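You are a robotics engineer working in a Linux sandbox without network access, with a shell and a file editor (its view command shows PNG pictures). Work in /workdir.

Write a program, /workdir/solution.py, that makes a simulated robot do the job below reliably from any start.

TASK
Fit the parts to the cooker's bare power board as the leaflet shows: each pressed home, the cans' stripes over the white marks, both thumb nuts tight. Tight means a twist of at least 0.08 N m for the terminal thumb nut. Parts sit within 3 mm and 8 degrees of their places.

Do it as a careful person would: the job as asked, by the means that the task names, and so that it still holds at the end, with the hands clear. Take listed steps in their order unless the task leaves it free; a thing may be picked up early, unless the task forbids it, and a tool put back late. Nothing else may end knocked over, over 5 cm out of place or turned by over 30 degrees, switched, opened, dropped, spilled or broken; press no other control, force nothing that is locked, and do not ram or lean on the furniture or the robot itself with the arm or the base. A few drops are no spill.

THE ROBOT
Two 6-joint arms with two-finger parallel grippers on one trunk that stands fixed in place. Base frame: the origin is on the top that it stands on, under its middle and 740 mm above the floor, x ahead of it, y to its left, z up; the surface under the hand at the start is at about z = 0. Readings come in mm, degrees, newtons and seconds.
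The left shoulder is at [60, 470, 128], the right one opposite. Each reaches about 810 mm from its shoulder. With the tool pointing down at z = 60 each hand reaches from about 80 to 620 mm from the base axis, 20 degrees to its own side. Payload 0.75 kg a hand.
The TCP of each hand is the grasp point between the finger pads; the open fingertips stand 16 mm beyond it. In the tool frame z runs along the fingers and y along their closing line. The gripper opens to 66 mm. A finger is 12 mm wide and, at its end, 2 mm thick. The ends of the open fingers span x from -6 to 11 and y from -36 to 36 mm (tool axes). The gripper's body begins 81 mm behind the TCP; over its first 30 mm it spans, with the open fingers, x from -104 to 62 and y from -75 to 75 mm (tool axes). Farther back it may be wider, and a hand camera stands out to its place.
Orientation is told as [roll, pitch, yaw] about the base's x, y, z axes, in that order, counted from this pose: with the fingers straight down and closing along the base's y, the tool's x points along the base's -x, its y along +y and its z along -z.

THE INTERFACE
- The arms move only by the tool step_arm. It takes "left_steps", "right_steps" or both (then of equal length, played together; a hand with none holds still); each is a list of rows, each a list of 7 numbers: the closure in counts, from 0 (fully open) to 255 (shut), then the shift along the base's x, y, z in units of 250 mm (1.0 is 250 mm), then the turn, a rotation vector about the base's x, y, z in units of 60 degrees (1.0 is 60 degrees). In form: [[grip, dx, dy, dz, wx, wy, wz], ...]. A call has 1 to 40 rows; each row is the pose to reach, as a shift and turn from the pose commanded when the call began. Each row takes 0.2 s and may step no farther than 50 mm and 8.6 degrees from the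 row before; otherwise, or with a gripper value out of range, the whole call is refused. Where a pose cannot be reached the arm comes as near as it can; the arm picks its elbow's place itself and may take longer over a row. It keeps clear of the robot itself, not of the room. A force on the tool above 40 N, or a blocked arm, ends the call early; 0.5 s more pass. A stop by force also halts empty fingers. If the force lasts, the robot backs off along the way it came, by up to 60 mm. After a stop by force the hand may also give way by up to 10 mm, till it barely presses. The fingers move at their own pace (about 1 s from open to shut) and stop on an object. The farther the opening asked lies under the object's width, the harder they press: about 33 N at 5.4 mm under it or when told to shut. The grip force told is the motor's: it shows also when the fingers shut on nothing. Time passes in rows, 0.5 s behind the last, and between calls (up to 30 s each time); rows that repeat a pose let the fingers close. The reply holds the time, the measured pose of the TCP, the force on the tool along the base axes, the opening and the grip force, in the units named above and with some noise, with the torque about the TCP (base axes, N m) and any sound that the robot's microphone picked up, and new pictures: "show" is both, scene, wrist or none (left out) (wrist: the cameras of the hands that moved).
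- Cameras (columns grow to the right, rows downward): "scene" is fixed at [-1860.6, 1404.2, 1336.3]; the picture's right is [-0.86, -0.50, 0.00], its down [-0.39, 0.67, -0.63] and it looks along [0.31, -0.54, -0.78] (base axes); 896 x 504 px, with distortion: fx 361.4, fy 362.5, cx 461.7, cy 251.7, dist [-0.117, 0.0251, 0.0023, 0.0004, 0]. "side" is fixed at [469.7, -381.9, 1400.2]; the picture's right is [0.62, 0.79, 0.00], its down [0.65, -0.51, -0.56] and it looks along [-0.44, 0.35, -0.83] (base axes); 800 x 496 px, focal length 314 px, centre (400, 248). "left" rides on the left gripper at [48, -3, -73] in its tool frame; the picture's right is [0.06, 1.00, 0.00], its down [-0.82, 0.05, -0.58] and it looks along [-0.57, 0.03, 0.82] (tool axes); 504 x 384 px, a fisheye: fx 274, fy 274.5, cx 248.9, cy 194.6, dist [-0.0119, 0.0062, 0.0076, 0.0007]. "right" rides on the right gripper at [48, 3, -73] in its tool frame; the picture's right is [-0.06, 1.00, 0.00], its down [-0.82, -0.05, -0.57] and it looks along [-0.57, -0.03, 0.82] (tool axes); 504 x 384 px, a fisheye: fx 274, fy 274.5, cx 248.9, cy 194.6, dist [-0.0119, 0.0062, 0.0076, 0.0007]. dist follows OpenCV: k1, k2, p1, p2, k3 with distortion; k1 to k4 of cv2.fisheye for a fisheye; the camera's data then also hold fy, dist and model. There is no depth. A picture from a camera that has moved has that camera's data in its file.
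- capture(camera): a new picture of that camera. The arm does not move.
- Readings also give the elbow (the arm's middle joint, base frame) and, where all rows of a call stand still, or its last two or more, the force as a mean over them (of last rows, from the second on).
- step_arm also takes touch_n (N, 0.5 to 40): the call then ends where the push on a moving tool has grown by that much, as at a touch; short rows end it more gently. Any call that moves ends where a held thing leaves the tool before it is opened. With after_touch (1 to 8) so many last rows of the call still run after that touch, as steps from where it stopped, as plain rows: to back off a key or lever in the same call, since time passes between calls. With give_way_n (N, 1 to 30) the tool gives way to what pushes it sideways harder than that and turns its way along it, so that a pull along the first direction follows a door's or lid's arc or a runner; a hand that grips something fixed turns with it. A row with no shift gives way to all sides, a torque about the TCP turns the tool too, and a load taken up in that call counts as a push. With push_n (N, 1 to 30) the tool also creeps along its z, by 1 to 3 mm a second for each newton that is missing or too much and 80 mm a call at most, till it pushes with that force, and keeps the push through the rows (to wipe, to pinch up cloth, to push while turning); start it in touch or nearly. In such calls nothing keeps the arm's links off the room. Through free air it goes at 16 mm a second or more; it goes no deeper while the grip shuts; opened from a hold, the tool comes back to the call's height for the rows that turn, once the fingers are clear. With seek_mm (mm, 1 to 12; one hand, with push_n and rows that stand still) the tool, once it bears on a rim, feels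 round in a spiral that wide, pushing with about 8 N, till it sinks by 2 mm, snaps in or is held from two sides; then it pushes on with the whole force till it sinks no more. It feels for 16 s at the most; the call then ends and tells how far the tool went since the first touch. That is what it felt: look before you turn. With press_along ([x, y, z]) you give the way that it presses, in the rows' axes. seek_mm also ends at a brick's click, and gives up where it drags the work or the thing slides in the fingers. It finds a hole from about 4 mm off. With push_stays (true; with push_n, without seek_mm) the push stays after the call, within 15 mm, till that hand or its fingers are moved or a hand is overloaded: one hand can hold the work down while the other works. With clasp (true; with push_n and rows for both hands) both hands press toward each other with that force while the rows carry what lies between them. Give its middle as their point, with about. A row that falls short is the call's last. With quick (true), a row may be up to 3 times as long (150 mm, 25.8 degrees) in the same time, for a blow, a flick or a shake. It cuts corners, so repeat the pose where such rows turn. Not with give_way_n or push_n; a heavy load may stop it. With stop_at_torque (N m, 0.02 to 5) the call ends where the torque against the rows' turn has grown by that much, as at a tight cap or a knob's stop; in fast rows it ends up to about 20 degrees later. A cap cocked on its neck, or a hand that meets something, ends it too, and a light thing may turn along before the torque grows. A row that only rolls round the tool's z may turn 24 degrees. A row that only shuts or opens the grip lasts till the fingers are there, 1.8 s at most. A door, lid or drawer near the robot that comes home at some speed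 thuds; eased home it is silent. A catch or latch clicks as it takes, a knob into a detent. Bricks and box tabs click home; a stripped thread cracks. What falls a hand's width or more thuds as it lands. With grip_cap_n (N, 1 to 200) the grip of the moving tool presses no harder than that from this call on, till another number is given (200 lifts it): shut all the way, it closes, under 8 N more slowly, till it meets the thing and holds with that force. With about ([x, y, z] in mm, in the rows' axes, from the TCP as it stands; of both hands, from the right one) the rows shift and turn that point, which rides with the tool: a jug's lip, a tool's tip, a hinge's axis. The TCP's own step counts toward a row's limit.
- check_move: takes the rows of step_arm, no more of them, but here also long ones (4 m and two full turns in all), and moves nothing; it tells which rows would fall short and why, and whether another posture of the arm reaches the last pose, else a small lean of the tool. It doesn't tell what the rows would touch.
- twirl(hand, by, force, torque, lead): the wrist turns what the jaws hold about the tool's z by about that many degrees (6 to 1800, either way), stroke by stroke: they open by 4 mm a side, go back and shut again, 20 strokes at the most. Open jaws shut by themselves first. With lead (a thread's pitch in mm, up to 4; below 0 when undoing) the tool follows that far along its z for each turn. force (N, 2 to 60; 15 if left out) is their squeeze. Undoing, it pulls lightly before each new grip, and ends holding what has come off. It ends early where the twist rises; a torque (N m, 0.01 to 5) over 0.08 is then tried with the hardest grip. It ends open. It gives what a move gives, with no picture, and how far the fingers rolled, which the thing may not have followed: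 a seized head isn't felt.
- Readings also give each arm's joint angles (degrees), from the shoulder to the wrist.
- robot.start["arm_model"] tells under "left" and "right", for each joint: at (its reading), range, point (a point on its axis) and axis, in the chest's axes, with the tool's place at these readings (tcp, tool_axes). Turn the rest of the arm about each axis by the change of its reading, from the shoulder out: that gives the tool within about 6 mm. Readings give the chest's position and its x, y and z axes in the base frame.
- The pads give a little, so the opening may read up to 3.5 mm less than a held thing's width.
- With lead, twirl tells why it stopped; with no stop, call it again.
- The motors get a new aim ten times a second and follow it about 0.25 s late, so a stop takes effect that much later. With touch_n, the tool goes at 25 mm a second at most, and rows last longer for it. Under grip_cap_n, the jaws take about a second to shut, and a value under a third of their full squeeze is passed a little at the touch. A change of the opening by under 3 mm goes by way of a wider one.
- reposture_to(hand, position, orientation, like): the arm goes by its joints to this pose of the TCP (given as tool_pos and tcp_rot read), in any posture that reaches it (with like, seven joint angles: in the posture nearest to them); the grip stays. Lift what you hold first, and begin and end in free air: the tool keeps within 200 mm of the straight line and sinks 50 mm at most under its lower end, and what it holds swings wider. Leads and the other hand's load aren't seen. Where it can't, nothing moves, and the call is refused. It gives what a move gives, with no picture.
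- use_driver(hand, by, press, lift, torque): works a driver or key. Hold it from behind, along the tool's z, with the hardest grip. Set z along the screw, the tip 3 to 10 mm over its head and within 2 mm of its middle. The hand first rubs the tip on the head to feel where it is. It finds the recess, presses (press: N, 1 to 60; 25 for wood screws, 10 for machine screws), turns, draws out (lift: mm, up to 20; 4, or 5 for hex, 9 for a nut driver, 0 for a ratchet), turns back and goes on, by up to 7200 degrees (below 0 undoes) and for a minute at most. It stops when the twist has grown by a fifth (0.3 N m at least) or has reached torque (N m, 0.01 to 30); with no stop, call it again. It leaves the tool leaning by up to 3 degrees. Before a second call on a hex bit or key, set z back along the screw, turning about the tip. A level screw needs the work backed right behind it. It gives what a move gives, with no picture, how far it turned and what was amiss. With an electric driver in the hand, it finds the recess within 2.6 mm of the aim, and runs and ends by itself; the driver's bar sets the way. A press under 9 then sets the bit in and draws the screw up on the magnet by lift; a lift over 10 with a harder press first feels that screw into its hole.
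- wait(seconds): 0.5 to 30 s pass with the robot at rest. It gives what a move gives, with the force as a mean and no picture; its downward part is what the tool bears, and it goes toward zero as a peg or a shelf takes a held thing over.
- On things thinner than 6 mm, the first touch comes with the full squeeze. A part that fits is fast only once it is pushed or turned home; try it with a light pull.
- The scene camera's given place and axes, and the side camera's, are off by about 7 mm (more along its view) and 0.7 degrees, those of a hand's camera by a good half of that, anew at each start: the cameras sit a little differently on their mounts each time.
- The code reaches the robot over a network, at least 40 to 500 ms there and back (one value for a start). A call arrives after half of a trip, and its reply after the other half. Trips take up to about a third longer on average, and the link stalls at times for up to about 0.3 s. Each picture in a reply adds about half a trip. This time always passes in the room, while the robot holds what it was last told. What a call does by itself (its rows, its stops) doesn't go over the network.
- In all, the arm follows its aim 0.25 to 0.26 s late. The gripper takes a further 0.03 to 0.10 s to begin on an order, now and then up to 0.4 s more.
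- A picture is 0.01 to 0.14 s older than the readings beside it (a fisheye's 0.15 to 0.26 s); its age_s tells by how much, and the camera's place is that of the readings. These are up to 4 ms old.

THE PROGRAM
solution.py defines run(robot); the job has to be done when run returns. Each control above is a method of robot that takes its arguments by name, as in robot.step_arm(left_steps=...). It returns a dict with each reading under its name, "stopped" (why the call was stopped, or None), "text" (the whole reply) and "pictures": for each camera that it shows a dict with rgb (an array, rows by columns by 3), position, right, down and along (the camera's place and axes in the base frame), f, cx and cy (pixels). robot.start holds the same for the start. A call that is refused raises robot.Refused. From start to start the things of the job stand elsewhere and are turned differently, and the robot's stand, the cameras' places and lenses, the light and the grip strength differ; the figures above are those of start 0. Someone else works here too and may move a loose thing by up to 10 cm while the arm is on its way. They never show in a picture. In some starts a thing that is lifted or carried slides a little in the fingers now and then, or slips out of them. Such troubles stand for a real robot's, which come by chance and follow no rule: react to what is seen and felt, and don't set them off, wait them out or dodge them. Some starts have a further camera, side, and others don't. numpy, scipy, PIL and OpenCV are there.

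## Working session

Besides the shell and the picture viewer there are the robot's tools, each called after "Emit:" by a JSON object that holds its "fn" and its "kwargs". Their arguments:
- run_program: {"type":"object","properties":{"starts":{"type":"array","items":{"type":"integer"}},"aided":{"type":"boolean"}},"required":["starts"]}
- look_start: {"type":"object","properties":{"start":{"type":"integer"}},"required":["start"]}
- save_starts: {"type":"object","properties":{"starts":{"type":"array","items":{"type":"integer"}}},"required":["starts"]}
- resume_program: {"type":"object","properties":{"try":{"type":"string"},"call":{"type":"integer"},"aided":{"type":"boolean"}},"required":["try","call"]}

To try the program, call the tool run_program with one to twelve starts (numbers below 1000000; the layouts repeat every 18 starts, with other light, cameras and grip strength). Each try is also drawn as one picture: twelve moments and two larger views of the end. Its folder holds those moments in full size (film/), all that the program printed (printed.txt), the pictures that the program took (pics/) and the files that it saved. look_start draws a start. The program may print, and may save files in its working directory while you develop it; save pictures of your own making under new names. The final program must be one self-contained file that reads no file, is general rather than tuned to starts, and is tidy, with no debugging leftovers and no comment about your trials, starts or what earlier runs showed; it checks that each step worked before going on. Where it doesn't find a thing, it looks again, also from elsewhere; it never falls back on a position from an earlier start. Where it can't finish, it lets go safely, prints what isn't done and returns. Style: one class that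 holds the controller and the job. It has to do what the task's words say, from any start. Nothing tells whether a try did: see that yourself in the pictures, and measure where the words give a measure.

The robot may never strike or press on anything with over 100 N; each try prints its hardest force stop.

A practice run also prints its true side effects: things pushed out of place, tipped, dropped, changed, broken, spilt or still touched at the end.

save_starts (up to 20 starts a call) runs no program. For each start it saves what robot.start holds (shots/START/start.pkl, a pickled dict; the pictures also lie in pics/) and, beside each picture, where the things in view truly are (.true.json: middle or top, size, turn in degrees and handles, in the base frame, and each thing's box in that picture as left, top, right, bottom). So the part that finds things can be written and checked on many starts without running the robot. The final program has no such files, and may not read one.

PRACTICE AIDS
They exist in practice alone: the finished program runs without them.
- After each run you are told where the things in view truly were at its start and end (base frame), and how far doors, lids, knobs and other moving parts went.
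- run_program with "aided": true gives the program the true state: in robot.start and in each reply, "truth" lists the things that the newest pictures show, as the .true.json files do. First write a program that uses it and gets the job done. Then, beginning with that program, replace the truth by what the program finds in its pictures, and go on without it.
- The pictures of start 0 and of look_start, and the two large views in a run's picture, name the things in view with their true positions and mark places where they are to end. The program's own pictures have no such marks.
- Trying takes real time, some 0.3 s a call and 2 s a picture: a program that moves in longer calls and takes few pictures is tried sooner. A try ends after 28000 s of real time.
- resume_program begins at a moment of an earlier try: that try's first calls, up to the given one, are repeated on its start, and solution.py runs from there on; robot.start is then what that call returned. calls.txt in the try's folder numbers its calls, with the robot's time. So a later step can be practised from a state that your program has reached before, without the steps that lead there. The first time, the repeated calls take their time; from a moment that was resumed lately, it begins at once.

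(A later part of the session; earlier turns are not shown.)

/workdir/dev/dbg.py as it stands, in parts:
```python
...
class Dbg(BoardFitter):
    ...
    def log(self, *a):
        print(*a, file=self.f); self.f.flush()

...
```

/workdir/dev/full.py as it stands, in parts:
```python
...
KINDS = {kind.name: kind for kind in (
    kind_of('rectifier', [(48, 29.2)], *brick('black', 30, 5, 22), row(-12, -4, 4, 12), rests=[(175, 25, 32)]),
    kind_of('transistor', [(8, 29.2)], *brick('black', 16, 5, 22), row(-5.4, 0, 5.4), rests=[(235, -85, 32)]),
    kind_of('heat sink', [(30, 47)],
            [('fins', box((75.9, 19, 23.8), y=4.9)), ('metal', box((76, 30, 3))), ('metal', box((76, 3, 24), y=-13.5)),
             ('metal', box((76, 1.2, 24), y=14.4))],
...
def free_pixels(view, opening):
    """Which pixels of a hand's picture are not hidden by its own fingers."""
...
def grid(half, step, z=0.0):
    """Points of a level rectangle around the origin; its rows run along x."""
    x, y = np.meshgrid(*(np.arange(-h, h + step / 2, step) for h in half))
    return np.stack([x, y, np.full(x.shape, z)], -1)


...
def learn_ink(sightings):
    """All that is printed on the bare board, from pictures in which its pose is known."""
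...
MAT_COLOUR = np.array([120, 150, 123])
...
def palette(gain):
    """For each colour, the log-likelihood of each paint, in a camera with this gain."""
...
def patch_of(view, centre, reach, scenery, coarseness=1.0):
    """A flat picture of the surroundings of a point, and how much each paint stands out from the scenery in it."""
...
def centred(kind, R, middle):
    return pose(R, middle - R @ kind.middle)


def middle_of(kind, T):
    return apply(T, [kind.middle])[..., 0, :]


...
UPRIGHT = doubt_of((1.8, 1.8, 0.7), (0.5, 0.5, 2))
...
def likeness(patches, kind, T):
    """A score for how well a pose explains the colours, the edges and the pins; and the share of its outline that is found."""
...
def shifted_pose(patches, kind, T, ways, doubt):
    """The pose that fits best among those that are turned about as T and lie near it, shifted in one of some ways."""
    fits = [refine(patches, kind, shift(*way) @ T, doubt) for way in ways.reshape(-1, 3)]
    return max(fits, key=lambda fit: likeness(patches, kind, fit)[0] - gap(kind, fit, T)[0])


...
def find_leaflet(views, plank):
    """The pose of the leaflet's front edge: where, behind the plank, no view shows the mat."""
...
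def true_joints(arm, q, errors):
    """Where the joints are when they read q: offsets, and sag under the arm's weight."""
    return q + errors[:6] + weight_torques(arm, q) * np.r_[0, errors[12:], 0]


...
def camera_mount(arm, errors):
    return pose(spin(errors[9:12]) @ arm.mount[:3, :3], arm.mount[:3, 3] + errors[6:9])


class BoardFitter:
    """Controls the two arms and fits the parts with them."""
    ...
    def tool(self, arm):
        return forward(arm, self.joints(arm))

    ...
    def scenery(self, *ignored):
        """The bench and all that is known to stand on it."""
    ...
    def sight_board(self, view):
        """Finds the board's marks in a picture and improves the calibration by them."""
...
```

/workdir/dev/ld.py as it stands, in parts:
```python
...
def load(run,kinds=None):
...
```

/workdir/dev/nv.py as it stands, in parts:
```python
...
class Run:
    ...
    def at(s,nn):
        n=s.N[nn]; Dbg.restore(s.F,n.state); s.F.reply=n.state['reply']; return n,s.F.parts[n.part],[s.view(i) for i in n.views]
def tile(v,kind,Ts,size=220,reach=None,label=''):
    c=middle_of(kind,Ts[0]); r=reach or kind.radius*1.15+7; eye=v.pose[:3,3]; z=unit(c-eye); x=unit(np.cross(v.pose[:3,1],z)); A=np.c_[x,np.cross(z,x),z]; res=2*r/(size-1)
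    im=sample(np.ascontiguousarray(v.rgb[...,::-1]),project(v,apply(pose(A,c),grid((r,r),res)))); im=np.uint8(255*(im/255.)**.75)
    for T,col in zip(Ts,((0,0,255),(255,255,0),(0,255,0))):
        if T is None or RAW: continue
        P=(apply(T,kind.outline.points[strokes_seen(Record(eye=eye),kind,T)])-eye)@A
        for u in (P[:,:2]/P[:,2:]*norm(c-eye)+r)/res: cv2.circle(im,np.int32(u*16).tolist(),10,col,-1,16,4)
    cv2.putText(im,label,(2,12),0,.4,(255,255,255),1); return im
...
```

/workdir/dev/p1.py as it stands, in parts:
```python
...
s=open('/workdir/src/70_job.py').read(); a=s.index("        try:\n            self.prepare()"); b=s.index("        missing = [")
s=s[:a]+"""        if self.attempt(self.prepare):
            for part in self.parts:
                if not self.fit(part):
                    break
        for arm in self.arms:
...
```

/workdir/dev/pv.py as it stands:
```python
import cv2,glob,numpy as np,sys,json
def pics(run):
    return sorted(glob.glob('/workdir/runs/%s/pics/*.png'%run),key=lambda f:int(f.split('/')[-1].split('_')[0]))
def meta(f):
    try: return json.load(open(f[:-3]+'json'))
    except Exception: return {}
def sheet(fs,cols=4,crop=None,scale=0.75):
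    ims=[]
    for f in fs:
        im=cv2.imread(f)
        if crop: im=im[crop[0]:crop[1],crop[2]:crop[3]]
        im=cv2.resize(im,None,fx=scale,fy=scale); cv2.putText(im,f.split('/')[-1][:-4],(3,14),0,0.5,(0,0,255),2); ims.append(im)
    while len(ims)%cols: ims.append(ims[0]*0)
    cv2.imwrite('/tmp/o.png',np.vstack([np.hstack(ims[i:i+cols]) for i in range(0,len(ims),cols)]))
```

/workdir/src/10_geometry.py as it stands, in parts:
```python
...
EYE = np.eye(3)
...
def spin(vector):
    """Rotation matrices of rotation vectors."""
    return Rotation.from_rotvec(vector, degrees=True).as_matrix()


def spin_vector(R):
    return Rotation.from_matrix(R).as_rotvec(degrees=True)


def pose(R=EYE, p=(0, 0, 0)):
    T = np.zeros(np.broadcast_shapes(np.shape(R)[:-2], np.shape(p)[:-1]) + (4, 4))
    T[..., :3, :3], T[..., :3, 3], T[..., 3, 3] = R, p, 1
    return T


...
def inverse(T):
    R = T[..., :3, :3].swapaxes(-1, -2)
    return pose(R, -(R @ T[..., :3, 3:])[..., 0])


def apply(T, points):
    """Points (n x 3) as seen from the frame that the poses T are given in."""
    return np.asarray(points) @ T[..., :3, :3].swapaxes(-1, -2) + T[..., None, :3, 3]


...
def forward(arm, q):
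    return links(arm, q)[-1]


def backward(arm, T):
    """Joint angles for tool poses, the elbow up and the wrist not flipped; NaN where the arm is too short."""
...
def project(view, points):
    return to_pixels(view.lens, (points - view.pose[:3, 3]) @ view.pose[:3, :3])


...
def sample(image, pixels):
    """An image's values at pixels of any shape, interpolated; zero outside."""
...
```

View /tmp/o.png

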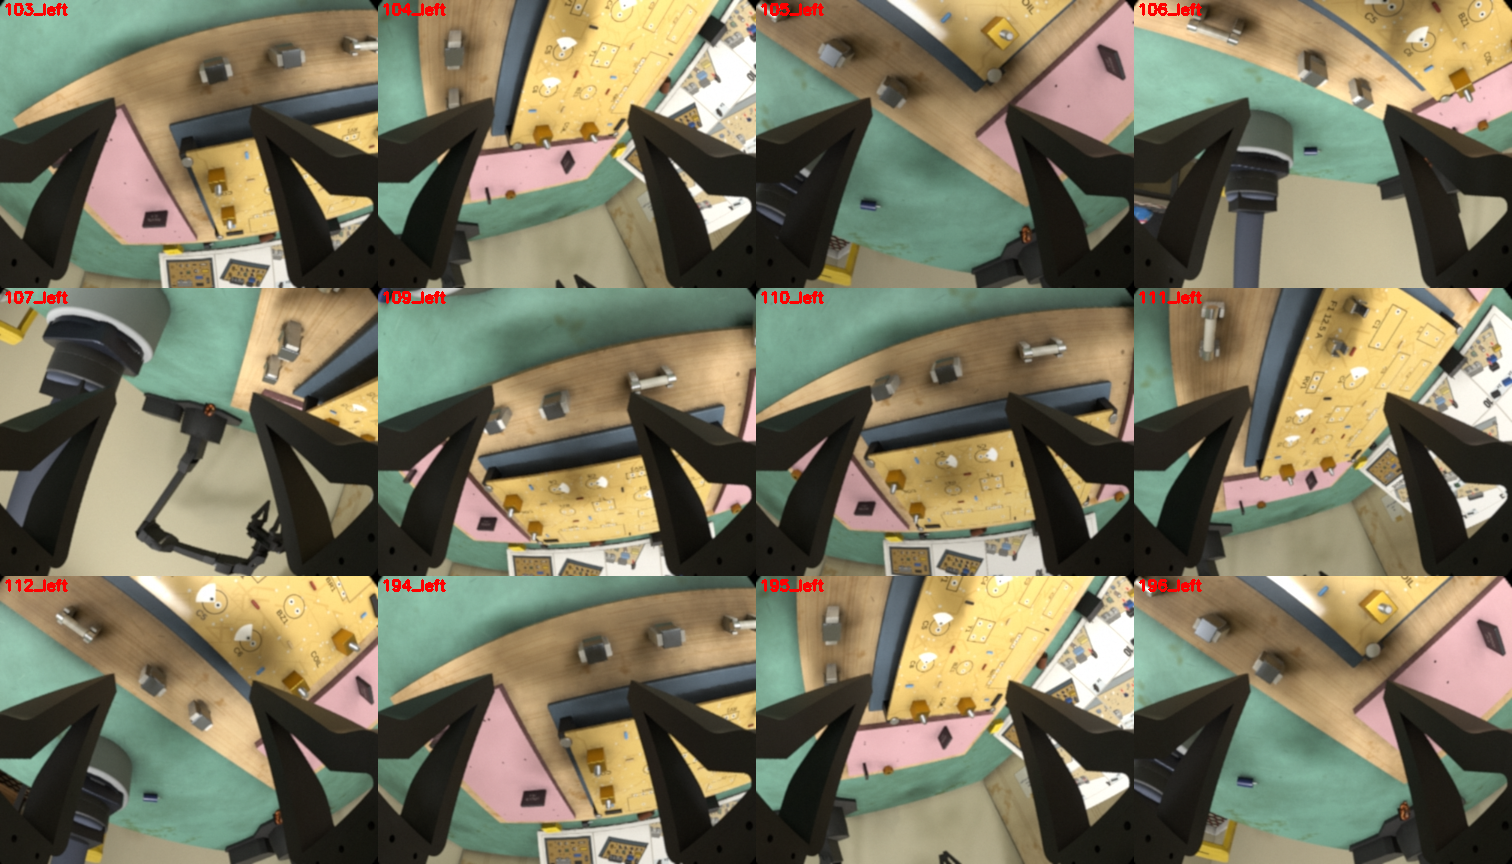

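```bash
cd /workdir/dev; cat > rp.py <<'EOF'
from nv import *
import pv, json
class Replay:
    def __init__(s, run, start):
        s.name='%03d_start%d'%(run,start); s.F=F=BoardFitter(Record(start=pickle.load(open('/workdir/shots/%d/start.pkl'%start,'rb'))))
        s.fs={int(f.split('/')[-1].split('_')[0]):f for f in pv.pics(s.name) if '/000_' not in f}
        ns=list(s.fs); L=[n for n in ns[:12] if 'left' in s.fs[n]]; R=ns[len(L):len(L)+12]
        for n in L+R: F.sight_board(s.view(n))
        F.ink=learn_ink(F.sightings); views=[s.view(n) for n in ns[len(L)+12:len(L)+28]]; F.plank=F.board
        around = grid((340, 170), 10).reshape(-1, 3)
        around = apply(F.plank, around[(abs(around[:, :2]) > (320, 155)).any(1)])
        for arm in F.arms:
            seen = np.vstack([sample(np.dstack([view.rgb, view.free]), project(view, around)) for view in views if view.arm is arm])
            arm.gain = np.median(seen[seen[:, 3] > 0, :3], 0) / MAT_COLOUR; arm.palette = palette(arm.gain)
        F.leaflet = find_leaflet(views, F.plank)
    def view(s,n,opening=66):
        f=s.fs[n]; m=pv.meta(f); arm=s.F.arms['right' in f]
        C=pose(spin(spin_vector(np.array([m['right'],m['down'],m['along']]).T)),np.array(m['position']))
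        q=backward(arm,C@inverse(arm.mount))
        v=Record(arm=arm,rgb=np.ascontiguousarray(cv2.imread(f)[...,::-1]),lens=arm.lens,q=q,mount=camera_mount(arm,arm.errors),id=n)
        v.tool=forward(arm,true_joints(arm,q,arm.errors)); v.pose=v.tool@v.mount; v.free=free_pixels(v,opening); return v
EOF
cat > q3.py <<'EOF'
from rp import *
R=Replay(36,116); F=R.F; print(len(F.sightings),F.board[:3,3],[len(s.marks) for s in F.sightings])
kind=KINDS['clip']; ims=[]
for rest,ns in ((0,(103,104,105)),(0,(103,104,105,106,107,109)),(0,(194,195,196)),(0,(194,195,196,197,198,199)),(0,(354,355,356,357,358,359)),(1,(94,95,96))):
    T0=(F.plank @ centred(kind, EYE, np.reshape(kind.rests, (-1, 3))))[rest]; vs=[R.view(n) for n in ns]
    patches=[patch_of(v, middle_of(kind,T0), kind.radius+22, F.scenery()) for v in vs]
    T=shifted_pose(patches, kind, T0, grid((9, 9), 3), UPRIGHT)
    print(ns,(T-T0)[:3,3],np.array(likeness(patches,kind,T))*(1,100),[int(100*likeness([p],kind,T)[1]) for p in patches])
    if len(ns)==6: ims+=[tile(v,kind,[T]) for v in vs]
sheet(ims[:12],6)
EOF
timeout 200 python3 q3.py; grep -h "inspect clip\|again clip" ../runs/0{29,32}_start*/log.txt | sed 's/.*score=//; s/share=//; s/ lead.*//' | sort -k2 -n | head -12 | tr '\n' '|'
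```

```text
24 [257.4  40.4   0.1] [22, 18, 18, 20, 20, 20, 22, 20, 19, 20, 18, 18, 25, 18, 22, 19, 21, 24, 22, 18, 21, 21, 20, 22]
(103, 104, 105) [-1.2  1.2  0.2] [13.6 46.2] [45, 45, 46]
(103, 104, 105, 106, 107, 109) [-1.4  1.8 -0.9] [12.1 42.8] [56, 28, 48, 49, 40, 30]
(194, 195, 196) [-1.2  1.   0.3] [17.1 49.6] [54, 47, 46]
(194, 195, 196, 197, 198, 199) [-0.8  2.2 -0.3] [13.6 43.8] [49, 28, 47, 52, 48, 33]
(354, 355, 356, 357, 358, 359) [-0.5  1.6  0.5] [11.5 42.4] [50, 45, 45, 48, 30, 34]
(94, 95, 96) [ 0.5 -0.7  0.4] [25.6 56.2] [55, 59, 53]
12.25 0.44|12.84 0.46|13.32 0.47|16.16 0.47|17.76 0.49|19.21 0.49|19.46 0.49|20.79 0.49|20.95 0.50|23.78 0.50|19.93 0.51|23.87 0.51|
```

View /tmp/o.png

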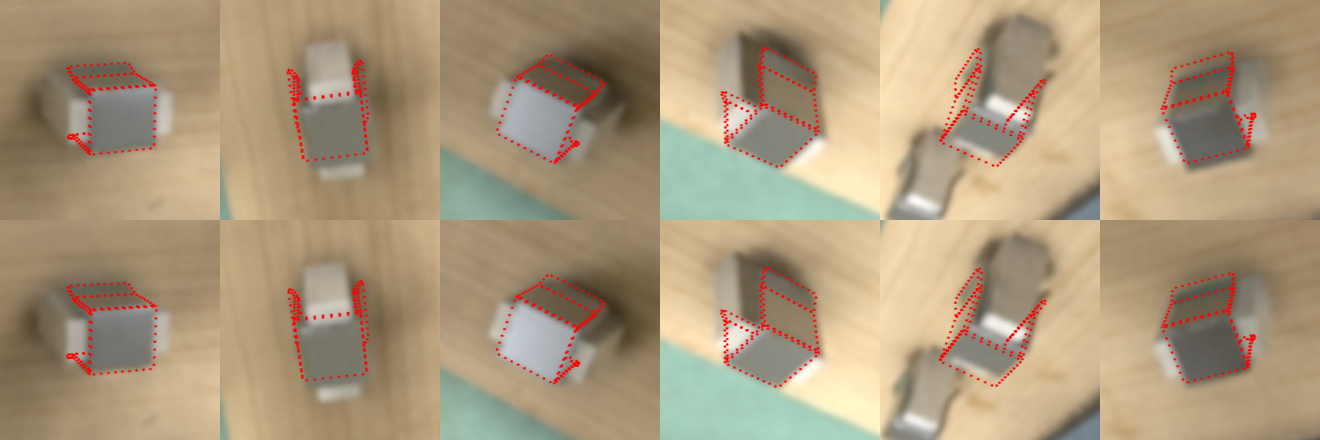

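```bash
cd /workdir/dev; cat > q4.py <<'EOF'
from nv import *
kind=KINDS['clip']
for s in ('32:101','32:104','32:106','32:109','32:110','32:113','32:117','29:93','29:97'):
    R=Run(s); out=[]
    ns=[k for k,n in R.N.items() if n.part==8 and n.what in('inspect','again')]
    for k in (ns[0],ns[-1]):
        n,part,vs=R.at(k); F=R.F
        T0=(F.plank @ centred(kind, EYE, np.reshape(kind.rests, (-1, 3))))[0]
        patches=[patch_of(v, middle_of(kind,T0), kind.radius+22, F.scenery(*F.parts)) for v in vs]
        T=shifted_pose(patches, kind, T0, grid((9, 9), 3), UPRIGHT)
        out.append('%s %s'%((T-T0)[:3,3],np.array(likeness(patches,kind,T))*(1,100)))
    print(s,' -> empty '.join(out))
EOF
timeout 200 python3 q4.py; python3 - <<'EOF'
import glob,re,collections
D=collections.defaultdict(list)
for f in glob.glob('/workdir/runs/029_start*/log.txt')+glob.glob('/workdir/runs/032_start*/log.txt'):
    if '107' in f: continue
    tag=''
    for l in open(f):
        if '====' in l: tag=l.split('==== ')[1].split('  ')[0]
        m=re.match(r'n\d+ #\d+ again .*score=(\S+) share=(\S+)',l)
        if m: D[tag].append((float(m[2]),float(m[1])))
for k,v in D.items(): print(k,len(v),sorted(v)[:4])
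EOF
python3 - <<'EOF'
from pv import *
fs=pics('036_start126'); print(len(fs))
out=[]
for f in fs[200:]:
    m=meta(f); out.append('%s(%d,%d,%d)'%(f.split('/')[-1].split('_')[0]+f.split('_')[-1][0],*np.round(np.array(m['position'])/10)))
print(' '.join(out[40:190]))
EOF
```

```text
32:101 [-0.4  0.4  0.4] [15.2 45.5] -> empty [ 1.5 -3.5 -0.4] [ 5.9 26. ]
32:104 [-0.  -0.5 -0.9] [25.9 56.1] -> empty [ 1.5  3.9 -0.8] [ 3.5 36.3]
32:106 [0.1 0.6 0.6] [22.7 54.1] -> empty [0. 0. 0.] [0. 0.]
32:109 [-0.1  0.7 -0.1] [1.1 2.1] -> empty [ 1.8  3.8 -2.5] [ 3.8 35. ]
32:110 [-0.1  0.5  0.7] [17.2 46.1] -> empty [ 0.4 -2.3  3.1] [ 4.4 25.4]
32:113 [-0.1  0.7 -0.4] [22.2 57.6] -> empty [-1.4 -2.5  0.1] [4.1 8.3]
32:117 [-0.1  0.1 -0.9] [14.2 44.3] -> empty [ 0.   0.4 -0. ] [0.6 1. ]
29:93 [0. 0. 0.] [0. 0.] -> empty [0. 0. 0.] [0. 0.]
29:97 [-0.4  0.1  0.1] [31.9 63.2] -> empty [-1.2  4.3  0.2] [2.6 6.2]
rectifier 23 [(0.58, 87.26), (0.61, 88.12), (0.64, 83.15), (0.64, 96.84)]
transistor 24 [(0.53, 34.03), (0.59, 57.44), (0.6, 53.6), (0.62, 55.19)]
heat sink 24 [(0.48, 368.89), (0.52, 305.59), (0.52, 316.9), (0.54, 264.54)]
clip 42 [(0.48, 16.47), (0.49, 22.94), (0.5, 18.73), (0.5, 20.76)]
nut 40 [(0.66, 84.17), (0.68, 91.76), (0.71, 90.81), (0.71, 92.01)]
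varistor 17 [(0.66, 44.76), (0.66, 48.56), (0.67, 46.19), (0.68, 47.83)]
fuse 19 [(0.58, 7.46), (0.65, 19.6), (0.68, 24.3), (0.7, 19.81)]
transformer 22 [(0.61, 91.24), (0.62, 104.7), (0.63, 106.33), (0.63, 107.53)]
buzzer 21 [(0.64, 94.96), (0.65, 83.97), (0.66, 96.54), (0.67, 52.01)]
blue can 44 [(0.59, 82.17), (0.61, 79.65), (0.62, 75.84), (0.62, 99.39)]
brown can 21 [(0.54, 136.41), (0.6, 149.26), (0.63, 147.96), (0.63, 151.21)]
yellow box 20 [(0.65, 210.86), (0.66, 251.21), (0.68, 223.32), (0.68, 251.64)]
blue box 22 [(0.6, 319.07), (0.64, 315.09), (0.65, 328.36), (0.67, 282.77)]
black box 20 [(0.52, 277.21), (0.54, 291.73), (0.54, 324.07), (0.57, 307.63)]
choke 20 [(0.59, 225.61), (0.6, 253.09), (0.62, 222.33), (0.64, 221.98)]
500
713r(6,9,13) 715r(9,4,13) 727r(10,4,14) 728r(25,2,17) 730r(25,2,15) 738r(31,-5,18) 739r(18,1,18) 740r(51,-11,18) 741r(41,-10,11) 742r(42,-3,14) 744l(39,-7,14) 745l(41,0,14) 746l(46,0,10) 748l(39,-2,11) 763l(40,-4,12) 767r(18,3,31) 768r(17,-1,27) 769r(23,-2,30) 771r(18,2,28) 778r(19,4,26) 780r(25,-1,17) 783r(25,-1,14) 793r(30,-10,17) 794r(19,-3,17) 795r(26,-10,15) 796r(18,-8,17) 797r(31,-5,18) 798r(22,-10,15) 799r(22,0,18) 800r(13,-5,14) 801r(21,-15,10) 803r(31,-15,14) 806r(29,-3,16) 818r(31,-5,17) 819r(21,-12,17) 820r(21,-1,18) 821r(14,-7,15) 822r(21,-15,11) 824r(30,-15,14) 826r(24,-9,17) 865r(24,-10,19) 869l(23,7,33) 870l(22,14,24) 871l(19,11,29) 875l(20,13,23) 876l(15,8,21) 877l(16,8,27) 882l(9,9,30) 883l(13,14,33) 884l(8,14,28) 886l(12,12,31) 899l(10,10,31) 900l(13,14,32) 901l(9,15,28) 903l(12,12,31) 916l(10,10,31) 917l(13,14,32) 918l(9,15,28) 920l(12,12,31) 932l(11,10,31) 933l(14,14,32) 934l(9,15,28) 936l(13,11,32) 948l(31,10,17) 949l(27,12,28) 950l(32,8,24) 952l(28,11,21) 965l(33,21,28) 966l(39,15,28) 967l(39,18,22) 969l(37,16,27) 985l(10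,10,31) 986l(13,14,32) 987l(9,15,28) 989l(12,12,31) 996l(14,10,30) 1002l(10,10,14) 1003l(13,20,12) 1004l(24,12,18) 1006l(12,8,20) 1007l(13,21,19) 1008l(23,14,19) 1009l(-7,16,26) 1010l(-7,30,26) 1011l(7,31,25) 1012l(7,17,25) 1013l(24,12,26) 1014l(37,14,26) 1015l(24,28,26) 1016l(40,31,25) 1017l(41,47,26) 1018l(25,47,25) 1020r(-6,-17,23) 1022r(-8,-26,24) 1023r(6,-26,24) 1024r(6,-15,24) 1025r(23,-6,25) 1026r(35,-12,23) 1027r(24,-23,24) 1028r(40,-25,24) 1029r(41,-42,25) 1030r(25,-42,24) 1032l(-1,19,23) 1033l(-4,25,26) 1034l(10,26,26) 1035l(9,15,25) 1036l(27,6,26) 1037l(38,11,24) 1038l(27,23,26) 1039l(43,25,26) 1040l(44,42,26) 1041l(28,42,26) 1043r(-4,-18,29) 1046r(-5,-31,25) 1047r(10,-32,25) 1048r(9,-14,25) 1049r(26,-12,25) 1050r(40,-14,24) 1051r(27,-29,25) 1052r(43,-31,25) 1053r(41,-48,25) 1054r(29,-48,25) 1056l(10,10,14) 1057l(13,20,12) 1058l(24,12,18) 1060l(12,8,19) 1061l(13,21,19) 1062l(23,14,19) 1063l(-7,15,25) 1064l(-7,30,25) 1065l(7,31,25) 1066l(7,17,25) 1067l(24,12,26) 1068l(37,14,25) 1069l(24,29,25) 1071l(40,30,25) 1072l(41,48,25) 1073l(25,47,25) 1075r(-6,-17,24) 1076r(-8,-26,25) 1077r(6,-27,25) 1078r(6,-15,24) 1079r(23,-6,25) 1080r(35,-11,24) 1081r(24,-23,25) 1082r(40,-25,25) 1083r(41,-43,25) 1084r(25,-43,25) 1086l(-2,19,23) 1087l(-4,25,25)
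```

```bash
cd /workdir/src; wc -l *; cat 55_search.py
```

```text
    16 00_head.py
   176 10_geometry.py
   162 20_kit.py
   109 25_hand.py
   146 30_board.py
   312 35_parts.py
   124 40_grasps.py
   426 50_control.py
   144 55_search.py
   108 58_plan.py
   338 60_handling.py
   151 70_job.py
  2212 total

    # ---- finding parts

    def take_stock(self, views):
        """Learns the cameras' colours from the mat, and where the leaflet and the parts lie."""
        self.plank = self.board
        for part in self.parts:
            part.pose = part.share = None
        around = grid((340, 170), 10).reshape(-1, 3)
        around = apply(self.plank, around[(abs(around[:, :2]) > (320, 155)).any(1)])
        for arm in self.arms:
            seen = np.vstack([sample(np.dstack([view.rgb, view.free]), project(view, around))
                              for view in views if view.arm is arm])
            arm.gain = np.median(seen[seen[:, 3] > 0, :3], 0) / MAT_COLOUR
            arm.palette = palette(arm.gain)
        self.leaflet = find_leaflet(views, self.plank)
        chart, parts = self.chart(views), sorted(self.parts, key=lambda part: SEARCH_ORDER.index(part.kind.name))
        for part in parts:
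            part.pose = next(self.candidates(part.kind, chart), None)
        glimpsed = sorted(((part, part.pose) for part in parts if part.pose is not None), key=lambda pair: pair[1][Y, 3])
        missing = [(part, T) for part, T in glimpsed if not self.inspect(part)]
        for part in parts:
            if part.pose is None:
                self.search(part, chart)
        for part, T in missing:
            if part.pose is None:
                self.search_around(part, T)

    def ground(self, points):
        """The points of the bench, plank, foam or board that lie under the given ones."""
        points = points * (1.0, 1.0, 0.0)
        for b in plank_blocks(self.plank)[:3] + board_blocks(self.board)[:2]:
            points[(abs(apply(b.into, points)) < b.half)[..., :2].all(-1), Z] = b.high[Z]
        return points

    def chart(self, views):
        """Pictures of the bench, with how much each paint stands out at points just above it."""
        points = self.ground(apply(self.plank, grid((531, 339), 3) - (0, 21, 0))) + np.array([7, 14, 22])[:, None, None, None] * EYE[Z]
        return Record(views=views, points=points, paints=plan_view(views, points, self.scenery()), things={}, searched=set())

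    def candidates(self, kind, chart):
        """Rough poses at which a chart seems to show a part that is not accounted for, the likeliest first."""
        for T in self.plank @ centred(kind, EYE, np.reshape(kind.rests, (-1, 3))):
            if all(part.pose is None or norm((part.pose - T)[:3, 3]) > 12 for part in self.parts):
                yield T
        scenery, found = self.scenery(), []
        free = distances(chart.points, scenery).min(0) > 1
        colour = sum(chart.paints[PAINT[name]] for name in kind.paints[:2] if name == kind.paints[0] or name == 'black') * free
        maps = np.array([blur(level, kind.radius / 9) - 0.8 * blur(level, kind.radius / 3) for level in colour]) * free
        peaks = (maps == ndimage.maximum_filter(maps, 9)) & (maps > max(0.2 * maps.max(), 0.015))
        unclaimed = [spot for spot in chart.things.values() if distances(spot, scenery) > 1] * (kind.name in chart.searched)
        chart.searched.add(kind.name)
        for spot in [*chart.points[peaks][np.argsort(-maps[peaks])[:8]], *unclaimed]:
            patches, fits = [patch_of(view, spot, kind.radius + 22, scenery) for view in best_views(chart.views, spot, 4)], []
            for T in self.starts(kind, patches, spot) if patches else ():
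                T = refine(patches, kind, T)
                score, share = likeness(patches, kind, T)
                fits.append(((score - 2 * unrest(kind, T, scenery)) * max(share - 0.2, 0) * (3 if in_foam(T) else 1), T))
            found += sorted(fits, key=lambda fit: fit[0])[-1:]
        self.note('candidates ' + kind.name, found=[(round(m), *middle_of(kind, T)[:2].astype(int).tolist()) for m, T in found if m > 0])
        poses = []
        for merit, T in sorted(found, key=lambda fit: -fit[0]):
            if merit > 0.5 and all(gap(kind, T, other)[0] > 15 for other in poses) and not self.count_at(kind, T):
                poses.append(T)
                chart.things[tuple(middle_of(kind, T) // 30)] = middle_of(kind, T)
        yield from poses

    def count_at(self, kind, T):
        """How many parts of a kind are taken to be at a pose."""
        return sum(part.kind is kind and part.pose is not None and gap(kind, part.pose, T)[0] < 9 for part in self.parts)

    def starts(self, kind, patches, spot):
        """Poses from which to fit a part near a spot: those that suit the colours, and standing ones."""
        poses = [*rough_poses(patches, kind, spot, 10)[0], centred(kind, self.plank[:3, :3], spot)]
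        for z in {0, -kind.low[Z]}:
            standing = pose(self.plank[:3, :3], self.ground(spot + grid((12, 12), 1.5).reshape(-1, 3)) + (0, 0, z))
            poses.append(standing[cover(patches, kind.skins[0], standing).argmax()])
        return poses

    def nearer_arm(self, point):
        return self.arms[int(point[Y] < 0)]

    def look_at(self, part, views, arm=None, **sides):
        """Adds close views of a part to a list, and gives the patches of them all."""
        spot = middle_of(part.kind, part.pose)
        views += self.close_views(arm or self.nearer_arm(spot), spot, part.kind.radius, part, **sides)
        return [patch_of(view, middle_of(part.kind, part.pose), part.kind.radius + 22, self.scenery(part)) for view in views]

    def inspect(self, part):
        """Finds a part's exact pose from close by.  Tells whether the part is there; if not, its pose is forgotten."""
        kind, views = part.kind, []
        for azimuths, slant in (((-60, 180, 60), 30), ((120, 180, -120), 55)):
            patches, scenery = self.look_at(part, views, azimuths=azimuths, slant=slant), self.scenery(part)
            if len(patches) < 2:
                score = share = 0
                continue
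            upright = kind.faint and part.pose[Z, 3] > 16 and part.pose[Z, Z] > 0.95
            T = refine(patches, kind, part.pose, UPRIGHT if upright else doubt_of(2, 2))
            (score, share), (moved, turned) = likeness(patches, kind, T), gap(kind, T, part.pose)
            if part.share and share > 0.9 * part.share and moved < 2.5 and turned < 6:
                self.note('again', part, T, views, part.pose, score=score, share=share)
                part.pose = T
                return True
            if upright:
                T, lead = shifted_pose(patches, kind, part.pose, grid((9, 9), 3), UPRIGHT), np.inf
            else:
                starts = [part.pose, *self.starts(kind, patches, middle_of(kind, part.pose))]
                T, _, lead = best_pose(patches, kind, starts, lambda T: unrest(kind, T, scenery))
            score, share = likeness(patches, kind, T)
            plain = in_foam(T) and not (kind.round and kind.pins)
            part.pose, part.share, part.sure = T, None, plain and kind.either_way or lead > (2 if plain else 4)
            self.note('inspect', part, T, views, score=score, share=share, lead=lead)
            if share < STILL_THERE or share > RECOGNISED + 0.05 and (part.sure or in_foam(T) and kind.either_way):
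                break
        stands_out = score > (4 if kind.faint else 13) or share > RECOGNISED + 0.05 and self.in_place(part)
        found = stands_out and share > RECOGNISED - 0.1 * (score > 150) and self.count_at(kind, part.pose) == 1
        part.pose, part.share = (part.pose, share) if found else (None, None)
        return found

    def search(self, part, chart):
        """Inspects the spots at which a chart seems to show a part.  Tells whether it is at one."""
        for part.pose in islice(self.candidates(part.kind, chart), 3):
            if self.inspect(part):
                return True
        return False

    def search_around(self, part, T):
        spot = self.ground(T[None, :3, 3])[0]
        self.park(self.nearer_arm(spot))
        return self.search(part, self.chart(self.close_views(self.nearer_arm(spot), spot, 70, slant=20)))

    def find(self, part):
        """Looks for a part where it was last seen, then around there, then all over the bench."""
        last = part.pose
        if last is not None and (self.inspect(part) or self.search_around(part, last)):
            return
        for variant in (1, 2):
            if self.search(part, self.chart([view for arm in self.arms for view in self.survey_views(arm, variant)])):
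                return
        part.pose = last
        raise RuntimeError(f'the {part.kind.name} was not found')

    def note(self, *facts, **figures):
        pass
```

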